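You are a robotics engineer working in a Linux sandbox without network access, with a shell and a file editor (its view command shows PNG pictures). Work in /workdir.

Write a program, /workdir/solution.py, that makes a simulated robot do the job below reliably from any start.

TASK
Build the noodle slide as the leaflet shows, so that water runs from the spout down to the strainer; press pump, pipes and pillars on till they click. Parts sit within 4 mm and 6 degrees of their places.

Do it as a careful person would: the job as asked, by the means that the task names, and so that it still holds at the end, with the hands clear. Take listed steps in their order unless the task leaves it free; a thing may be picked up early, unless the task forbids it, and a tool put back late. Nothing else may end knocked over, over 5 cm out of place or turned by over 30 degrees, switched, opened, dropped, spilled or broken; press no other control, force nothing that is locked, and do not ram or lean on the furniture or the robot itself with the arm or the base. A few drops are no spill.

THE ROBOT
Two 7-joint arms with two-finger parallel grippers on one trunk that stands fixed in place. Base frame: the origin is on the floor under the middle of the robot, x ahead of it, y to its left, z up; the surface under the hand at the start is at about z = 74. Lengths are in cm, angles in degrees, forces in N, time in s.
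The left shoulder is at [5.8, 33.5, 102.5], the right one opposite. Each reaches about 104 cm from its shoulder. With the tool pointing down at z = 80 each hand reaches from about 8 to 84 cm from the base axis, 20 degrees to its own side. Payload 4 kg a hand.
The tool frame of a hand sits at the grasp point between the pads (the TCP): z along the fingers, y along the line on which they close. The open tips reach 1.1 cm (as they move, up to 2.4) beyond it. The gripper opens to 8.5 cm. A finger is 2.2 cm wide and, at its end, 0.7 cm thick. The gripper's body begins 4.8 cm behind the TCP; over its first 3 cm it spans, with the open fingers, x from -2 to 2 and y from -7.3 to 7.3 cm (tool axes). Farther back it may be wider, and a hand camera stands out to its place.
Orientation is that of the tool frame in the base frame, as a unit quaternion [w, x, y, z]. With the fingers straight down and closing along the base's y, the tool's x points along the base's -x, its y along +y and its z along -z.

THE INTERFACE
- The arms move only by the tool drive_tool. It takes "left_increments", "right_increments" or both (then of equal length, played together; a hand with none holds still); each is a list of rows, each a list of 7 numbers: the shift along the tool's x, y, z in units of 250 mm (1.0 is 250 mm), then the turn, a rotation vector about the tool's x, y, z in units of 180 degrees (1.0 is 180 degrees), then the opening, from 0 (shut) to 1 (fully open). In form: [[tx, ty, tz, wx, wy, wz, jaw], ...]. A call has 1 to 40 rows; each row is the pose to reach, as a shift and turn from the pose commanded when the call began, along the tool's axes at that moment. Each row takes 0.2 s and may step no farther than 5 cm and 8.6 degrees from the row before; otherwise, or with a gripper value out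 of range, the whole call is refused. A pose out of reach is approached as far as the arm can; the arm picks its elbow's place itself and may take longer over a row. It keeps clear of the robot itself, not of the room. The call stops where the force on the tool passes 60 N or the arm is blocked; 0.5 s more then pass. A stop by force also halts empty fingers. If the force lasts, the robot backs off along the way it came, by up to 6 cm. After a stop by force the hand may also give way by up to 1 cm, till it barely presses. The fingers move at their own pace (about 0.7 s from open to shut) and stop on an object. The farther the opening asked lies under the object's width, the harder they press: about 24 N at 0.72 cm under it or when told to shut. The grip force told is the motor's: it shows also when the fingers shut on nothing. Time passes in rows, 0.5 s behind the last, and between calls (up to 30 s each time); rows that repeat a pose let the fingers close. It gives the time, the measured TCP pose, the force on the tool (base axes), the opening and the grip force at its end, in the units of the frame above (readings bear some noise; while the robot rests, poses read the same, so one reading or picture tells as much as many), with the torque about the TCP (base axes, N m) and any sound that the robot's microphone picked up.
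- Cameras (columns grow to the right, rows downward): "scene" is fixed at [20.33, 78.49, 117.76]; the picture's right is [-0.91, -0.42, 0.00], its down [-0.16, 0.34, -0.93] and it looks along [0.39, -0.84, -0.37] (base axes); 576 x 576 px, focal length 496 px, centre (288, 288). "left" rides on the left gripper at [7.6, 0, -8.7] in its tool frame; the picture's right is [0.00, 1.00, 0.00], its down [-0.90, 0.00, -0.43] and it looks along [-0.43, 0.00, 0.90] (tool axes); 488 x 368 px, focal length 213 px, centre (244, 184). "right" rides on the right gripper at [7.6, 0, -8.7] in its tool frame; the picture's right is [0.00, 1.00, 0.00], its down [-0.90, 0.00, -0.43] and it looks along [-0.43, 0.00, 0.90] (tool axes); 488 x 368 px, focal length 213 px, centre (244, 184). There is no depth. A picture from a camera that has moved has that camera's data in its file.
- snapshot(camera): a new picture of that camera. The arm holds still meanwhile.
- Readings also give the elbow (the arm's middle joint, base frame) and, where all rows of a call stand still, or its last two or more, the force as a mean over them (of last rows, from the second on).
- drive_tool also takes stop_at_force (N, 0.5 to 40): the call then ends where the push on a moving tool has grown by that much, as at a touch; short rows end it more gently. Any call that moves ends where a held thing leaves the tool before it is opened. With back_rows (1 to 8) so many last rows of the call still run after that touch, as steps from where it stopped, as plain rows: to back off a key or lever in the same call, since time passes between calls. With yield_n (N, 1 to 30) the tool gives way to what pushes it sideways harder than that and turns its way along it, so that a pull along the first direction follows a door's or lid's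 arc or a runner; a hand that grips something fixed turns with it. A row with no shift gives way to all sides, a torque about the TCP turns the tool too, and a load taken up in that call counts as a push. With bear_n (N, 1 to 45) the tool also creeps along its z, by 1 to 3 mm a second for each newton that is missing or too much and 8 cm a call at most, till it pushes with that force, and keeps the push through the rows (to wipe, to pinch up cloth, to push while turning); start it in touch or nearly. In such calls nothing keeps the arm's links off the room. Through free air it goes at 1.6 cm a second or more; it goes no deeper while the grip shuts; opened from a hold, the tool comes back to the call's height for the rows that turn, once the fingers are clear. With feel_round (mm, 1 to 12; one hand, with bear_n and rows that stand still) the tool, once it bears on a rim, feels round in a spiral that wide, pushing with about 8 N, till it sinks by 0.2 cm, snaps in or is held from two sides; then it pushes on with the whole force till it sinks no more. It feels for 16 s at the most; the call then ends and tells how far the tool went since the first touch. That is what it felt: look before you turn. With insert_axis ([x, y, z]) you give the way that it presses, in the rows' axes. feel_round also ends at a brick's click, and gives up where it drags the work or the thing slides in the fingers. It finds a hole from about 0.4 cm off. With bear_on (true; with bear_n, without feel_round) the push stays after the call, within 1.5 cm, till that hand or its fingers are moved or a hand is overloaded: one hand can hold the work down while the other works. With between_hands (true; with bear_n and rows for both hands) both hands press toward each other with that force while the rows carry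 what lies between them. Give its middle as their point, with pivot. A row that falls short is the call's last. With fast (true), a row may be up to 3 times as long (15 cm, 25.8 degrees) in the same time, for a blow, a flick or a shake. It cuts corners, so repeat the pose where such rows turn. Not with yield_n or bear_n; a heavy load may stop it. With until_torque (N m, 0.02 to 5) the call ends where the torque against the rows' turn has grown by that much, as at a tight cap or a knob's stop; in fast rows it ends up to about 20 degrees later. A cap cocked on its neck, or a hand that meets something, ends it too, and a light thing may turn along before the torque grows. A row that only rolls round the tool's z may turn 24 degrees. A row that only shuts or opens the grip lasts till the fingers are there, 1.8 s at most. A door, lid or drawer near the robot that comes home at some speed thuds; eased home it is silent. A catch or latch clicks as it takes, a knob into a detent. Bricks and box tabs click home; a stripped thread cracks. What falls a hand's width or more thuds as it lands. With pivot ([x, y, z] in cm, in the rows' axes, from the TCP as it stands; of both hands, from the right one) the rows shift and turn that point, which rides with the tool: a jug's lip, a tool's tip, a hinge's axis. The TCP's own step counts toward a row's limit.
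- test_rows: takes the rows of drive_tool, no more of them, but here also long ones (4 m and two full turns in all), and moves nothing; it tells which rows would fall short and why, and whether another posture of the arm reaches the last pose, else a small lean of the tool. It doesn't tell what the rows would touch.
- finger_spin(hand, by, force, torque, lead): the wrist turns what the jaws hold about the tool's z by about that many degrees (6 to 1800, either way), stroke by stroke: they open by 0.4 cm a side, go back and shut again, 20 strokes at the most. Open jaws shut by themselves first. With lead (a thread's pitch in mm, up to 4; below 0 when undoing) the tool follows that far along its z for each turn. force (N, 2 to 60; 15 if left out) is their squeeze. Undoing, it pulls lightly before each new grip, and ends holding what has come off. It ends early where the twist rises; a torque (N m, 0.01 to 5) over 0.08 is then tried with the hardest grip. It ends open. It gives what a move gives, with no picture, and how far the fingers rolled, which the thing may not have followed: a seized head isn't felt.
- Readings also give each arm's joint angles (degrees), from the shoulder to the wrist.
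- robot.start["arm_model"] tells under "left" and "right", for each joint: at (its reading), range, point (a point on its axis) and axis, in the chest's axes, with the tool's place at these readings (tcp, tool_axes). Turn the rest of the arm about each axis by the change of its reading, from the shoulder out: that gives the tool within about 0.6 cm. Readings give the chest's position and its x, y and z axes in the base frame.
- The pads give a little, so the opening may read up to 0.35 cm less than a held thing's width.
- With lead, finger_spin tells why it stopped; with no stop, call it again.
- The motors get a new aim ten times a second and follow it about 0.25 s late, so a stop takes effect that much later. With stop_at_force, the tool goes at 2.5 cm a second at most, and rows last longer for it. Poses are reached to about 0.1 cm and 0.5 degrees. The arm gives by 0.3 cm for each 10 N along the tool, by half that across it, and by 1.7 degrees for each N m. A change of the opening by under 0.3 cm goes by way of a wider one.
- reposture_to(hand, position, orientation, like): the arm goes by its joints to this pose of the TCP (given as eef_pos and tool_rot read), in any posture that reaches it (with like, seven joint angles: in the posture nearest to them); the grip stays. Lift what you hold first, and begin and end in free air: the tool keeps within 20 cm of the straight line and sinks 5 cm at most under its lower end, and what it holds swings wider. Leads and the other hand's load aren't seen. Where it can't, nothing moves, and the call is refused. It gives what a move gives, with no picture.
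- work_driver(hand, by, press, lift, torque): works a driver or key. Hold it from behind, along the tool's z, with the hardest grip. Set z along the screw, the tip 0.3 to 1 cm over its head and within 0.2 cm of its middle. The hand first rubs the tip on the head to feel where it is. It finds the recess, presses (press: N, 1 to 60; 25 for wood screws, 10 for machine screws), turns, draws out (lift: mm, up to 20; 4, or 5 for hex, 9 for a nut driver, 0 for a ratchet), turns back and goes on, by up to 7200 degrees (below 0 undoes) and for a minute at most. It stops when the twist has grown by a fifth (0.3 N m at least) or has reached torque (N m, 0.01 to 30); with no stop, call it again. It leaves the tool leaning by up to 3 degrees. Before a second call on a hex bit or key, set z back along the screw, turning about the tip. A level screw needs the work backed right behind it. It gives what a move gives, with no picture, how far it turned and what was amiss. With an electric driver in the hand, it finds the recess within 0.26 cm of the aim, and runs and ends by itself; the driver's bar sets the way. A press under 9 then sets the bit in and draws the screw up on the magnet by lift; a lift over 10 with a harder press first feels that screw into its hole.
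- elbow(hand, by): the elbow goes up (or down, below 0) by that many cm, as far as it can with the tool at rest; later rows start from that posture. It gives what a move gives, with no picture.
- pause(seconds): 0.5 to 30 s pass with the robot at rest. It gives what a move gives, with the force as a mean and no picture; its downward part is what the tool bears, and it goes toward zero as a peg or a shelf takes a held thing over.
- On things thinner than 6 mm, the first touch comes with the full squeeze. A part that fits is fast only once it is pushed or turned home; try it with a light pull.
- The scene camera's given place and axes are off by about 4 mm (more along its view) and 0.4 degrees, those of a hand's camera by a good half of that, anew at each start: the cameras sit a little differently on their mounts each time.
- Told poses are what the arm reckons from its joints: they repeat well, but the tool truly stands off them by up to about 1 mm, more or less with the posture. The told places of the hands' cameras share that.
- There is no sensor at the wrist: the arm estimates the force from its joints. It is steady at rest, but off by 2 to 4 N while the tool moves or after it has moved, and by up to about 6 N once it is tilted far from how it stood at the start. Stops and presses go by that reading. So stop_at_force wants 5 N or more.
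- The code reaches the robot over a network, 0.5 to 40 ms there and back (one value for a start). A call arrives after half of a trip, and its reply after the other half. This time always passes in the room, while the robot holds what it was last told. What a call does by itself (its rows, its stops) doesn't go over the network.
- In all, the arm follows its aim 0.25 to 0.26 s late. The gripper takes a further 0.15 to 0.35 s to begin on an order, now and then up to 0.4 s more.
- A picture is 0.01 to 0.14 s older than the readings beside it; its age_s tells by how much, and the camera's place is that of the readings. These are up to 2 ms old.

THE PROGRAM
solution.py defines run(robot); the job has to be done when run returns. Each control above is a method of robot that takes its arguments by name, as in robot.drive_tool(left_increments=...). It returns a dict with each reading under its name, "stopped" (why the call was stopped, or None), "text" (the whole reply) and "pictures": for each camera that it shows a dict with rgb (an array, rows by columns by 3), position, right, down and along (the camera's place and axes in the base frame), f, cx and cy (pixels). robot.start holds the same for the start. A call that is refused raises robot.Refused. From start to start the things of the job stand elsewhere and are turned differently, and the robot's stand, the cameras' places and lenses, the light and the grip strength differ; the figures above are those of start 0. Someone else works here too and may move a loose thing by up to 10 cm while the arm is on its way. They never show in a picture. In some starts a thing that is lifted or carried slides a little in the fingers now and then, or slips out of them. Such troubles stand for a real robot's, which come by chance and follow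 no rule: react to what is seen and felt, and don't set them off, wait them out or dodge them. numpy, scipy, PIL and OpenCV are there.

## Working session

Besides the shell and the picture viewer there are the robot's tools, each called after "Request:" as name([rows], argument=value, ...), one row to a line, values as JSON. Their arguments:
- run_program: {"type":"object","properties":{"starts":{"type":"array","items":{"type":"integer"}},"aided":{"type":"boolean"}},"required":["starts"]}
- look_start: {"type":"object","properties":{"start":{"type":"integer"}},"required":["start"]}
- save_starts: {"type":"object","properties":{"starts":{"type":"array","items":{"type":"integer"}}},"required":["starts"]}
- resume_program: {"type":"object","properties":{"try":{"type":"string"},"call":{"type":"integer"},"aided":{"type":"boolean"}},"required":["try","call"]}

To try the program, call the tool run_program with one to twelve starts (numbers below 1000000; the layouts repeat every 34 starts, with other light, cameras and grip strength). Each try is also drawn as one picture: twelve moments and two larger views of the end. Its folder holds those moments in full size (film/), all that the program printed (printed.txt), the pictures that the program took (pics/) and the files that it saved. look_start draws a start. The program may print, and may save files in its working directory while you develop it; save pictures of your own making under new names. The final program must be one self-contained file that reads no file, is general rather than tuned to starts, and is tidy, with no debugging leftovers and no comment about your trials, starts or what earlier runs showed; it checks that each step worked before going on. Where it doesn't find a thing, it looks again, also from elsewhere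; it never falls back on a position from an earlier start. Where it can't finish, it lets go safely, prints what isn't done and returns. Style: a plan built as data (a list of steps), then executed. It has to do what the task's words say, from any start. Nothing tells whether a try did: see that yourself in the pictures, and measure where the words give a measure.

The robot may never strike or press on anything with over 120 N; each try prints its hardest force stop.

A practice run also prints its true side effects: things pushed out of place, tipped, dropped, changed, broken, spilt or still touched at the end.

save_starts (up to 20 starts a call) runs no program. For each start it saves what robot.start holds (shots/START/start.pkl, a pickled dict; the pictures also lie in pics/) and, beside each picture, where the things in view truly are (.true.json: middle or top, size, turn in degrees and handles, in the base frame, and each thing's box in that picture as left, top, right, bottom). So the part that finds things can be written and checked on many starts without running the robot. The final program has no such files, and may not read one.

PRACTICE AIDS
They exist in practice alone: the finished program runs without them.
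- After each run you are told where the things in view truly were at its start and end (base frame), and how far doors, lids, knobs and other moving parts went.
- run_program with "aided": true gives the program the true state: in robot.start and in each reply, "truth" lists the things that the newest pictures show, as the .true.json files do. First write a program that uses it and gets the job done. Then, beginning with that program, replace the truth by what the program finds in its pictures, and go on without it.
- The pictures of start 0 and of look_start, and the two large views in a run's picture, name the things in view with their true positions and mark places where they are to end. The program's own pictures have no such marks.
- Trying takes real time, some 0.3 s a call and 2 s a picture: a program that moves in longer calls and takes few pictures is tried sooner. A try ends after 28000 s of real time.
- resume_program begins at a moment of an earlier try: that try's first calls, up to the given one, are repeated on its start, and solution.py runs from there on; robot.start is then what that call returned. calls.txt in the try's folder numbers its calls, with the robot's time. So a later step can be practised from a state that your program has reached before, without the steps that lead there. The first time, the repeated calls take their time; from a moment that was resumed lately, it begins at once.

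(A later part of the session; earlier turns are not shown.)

View /workdir/runs/052_start242/film.png

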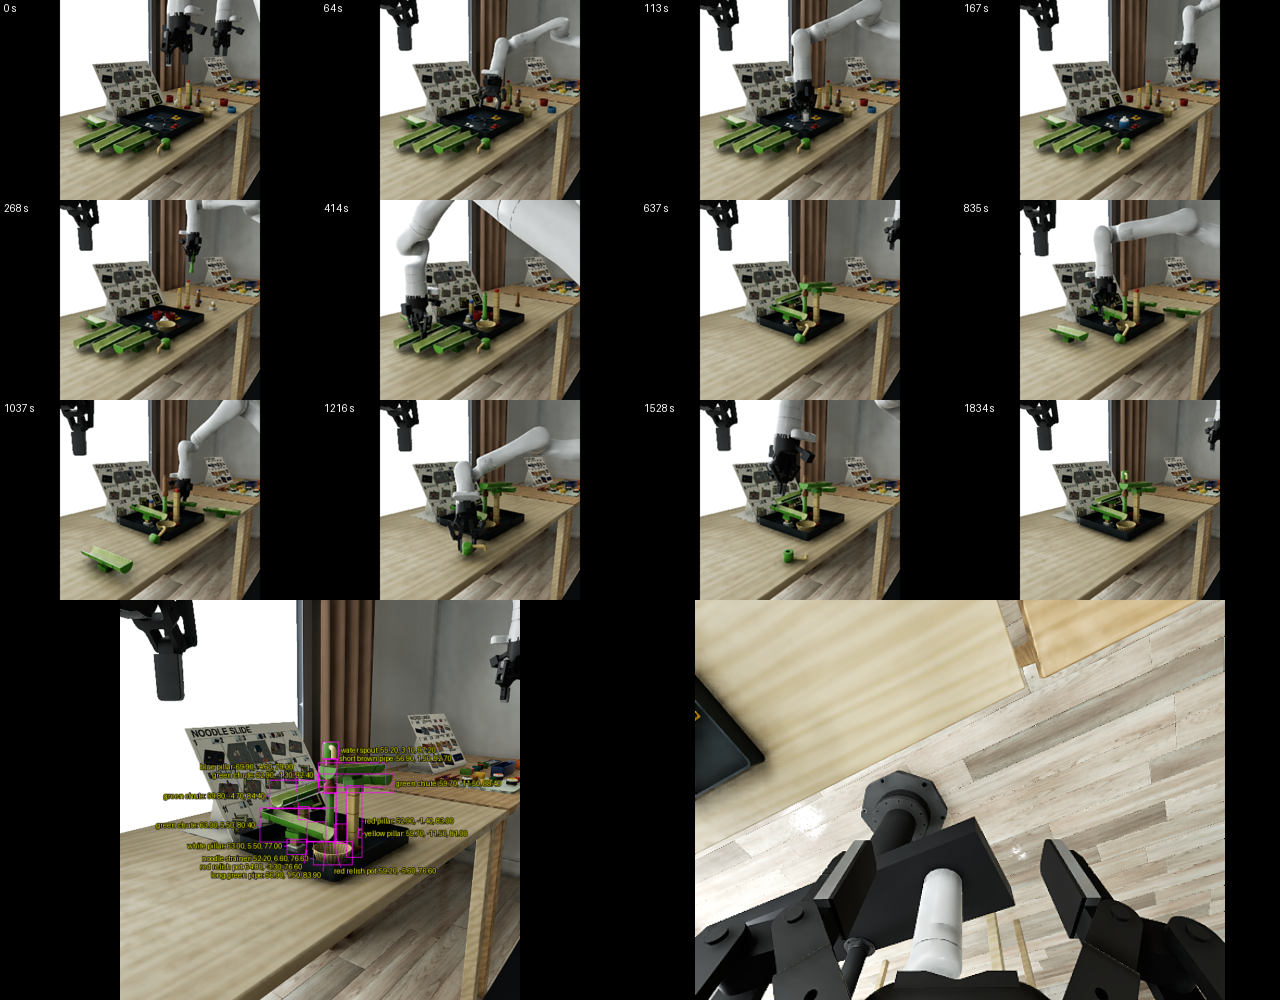

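View /workdir/end_242_244.png

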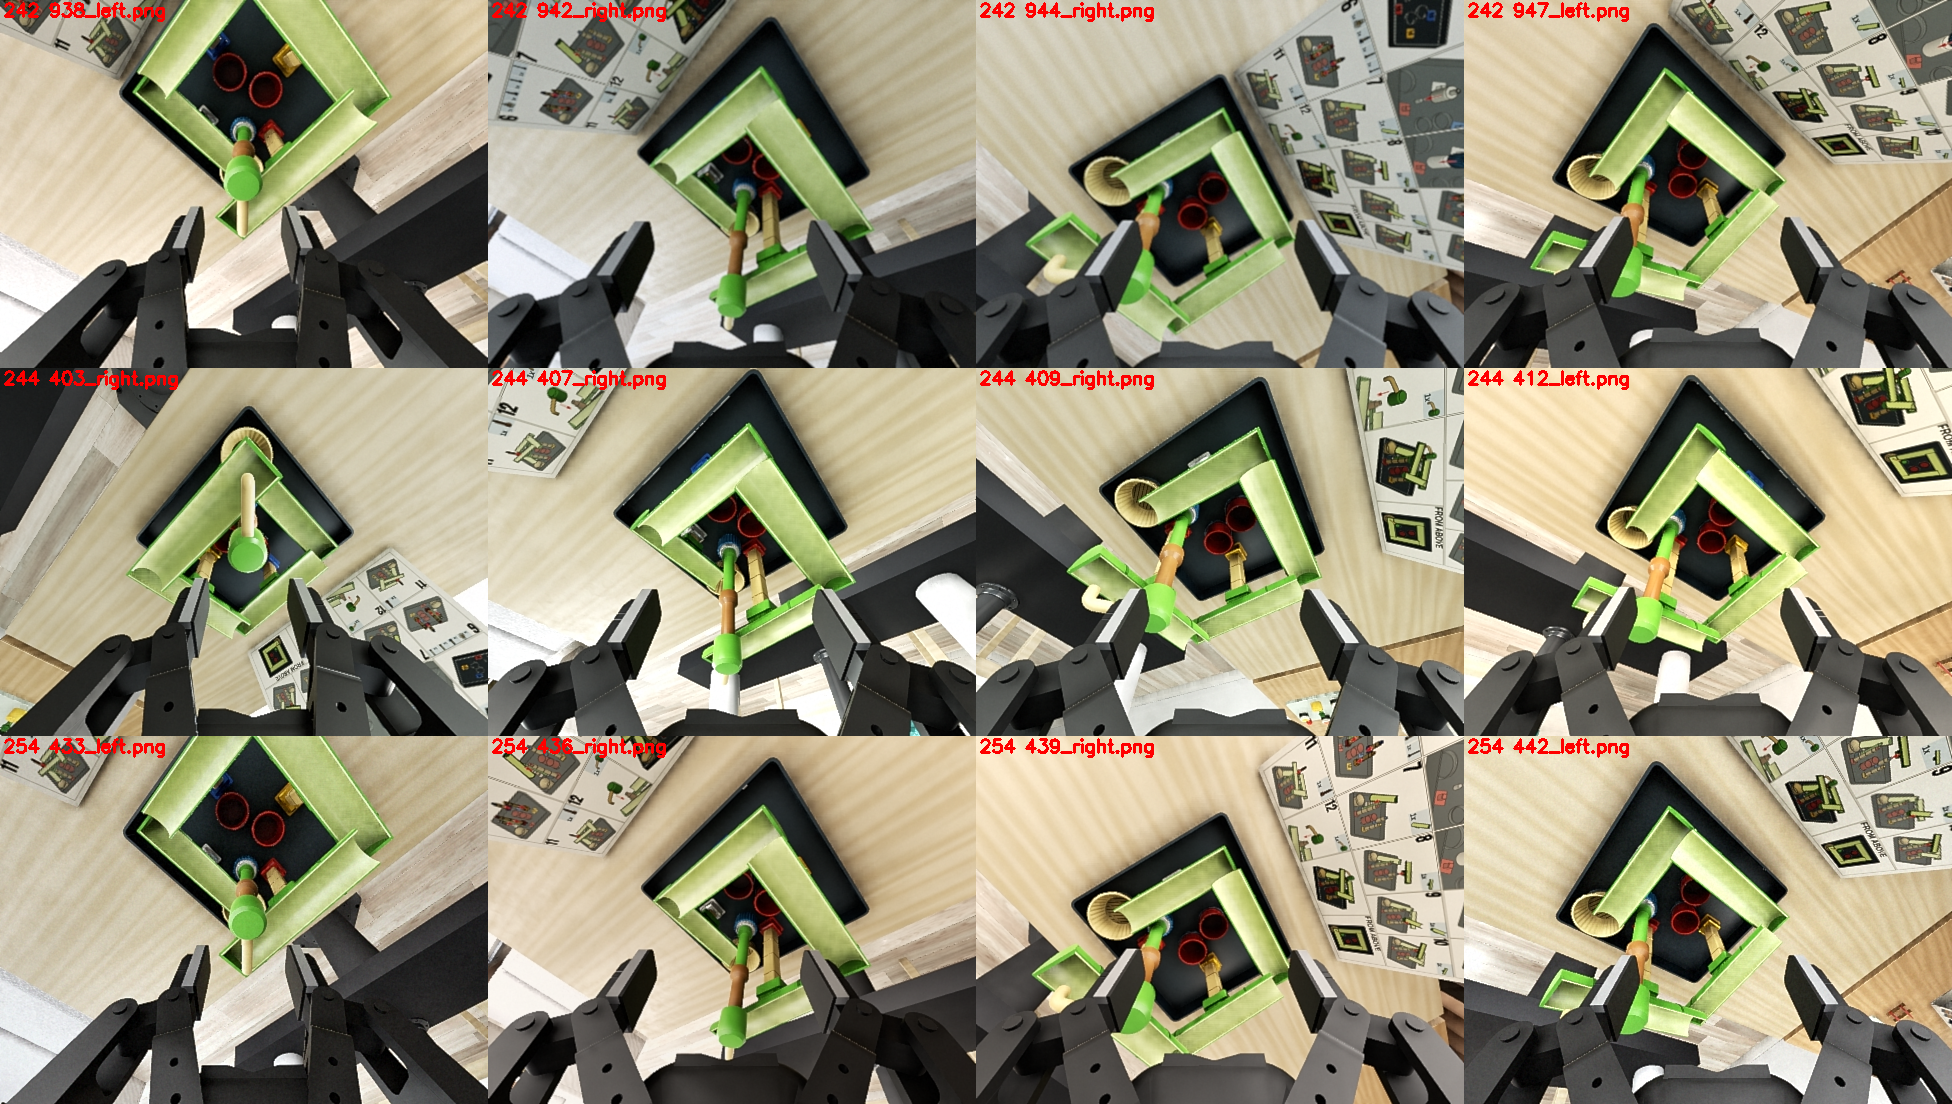

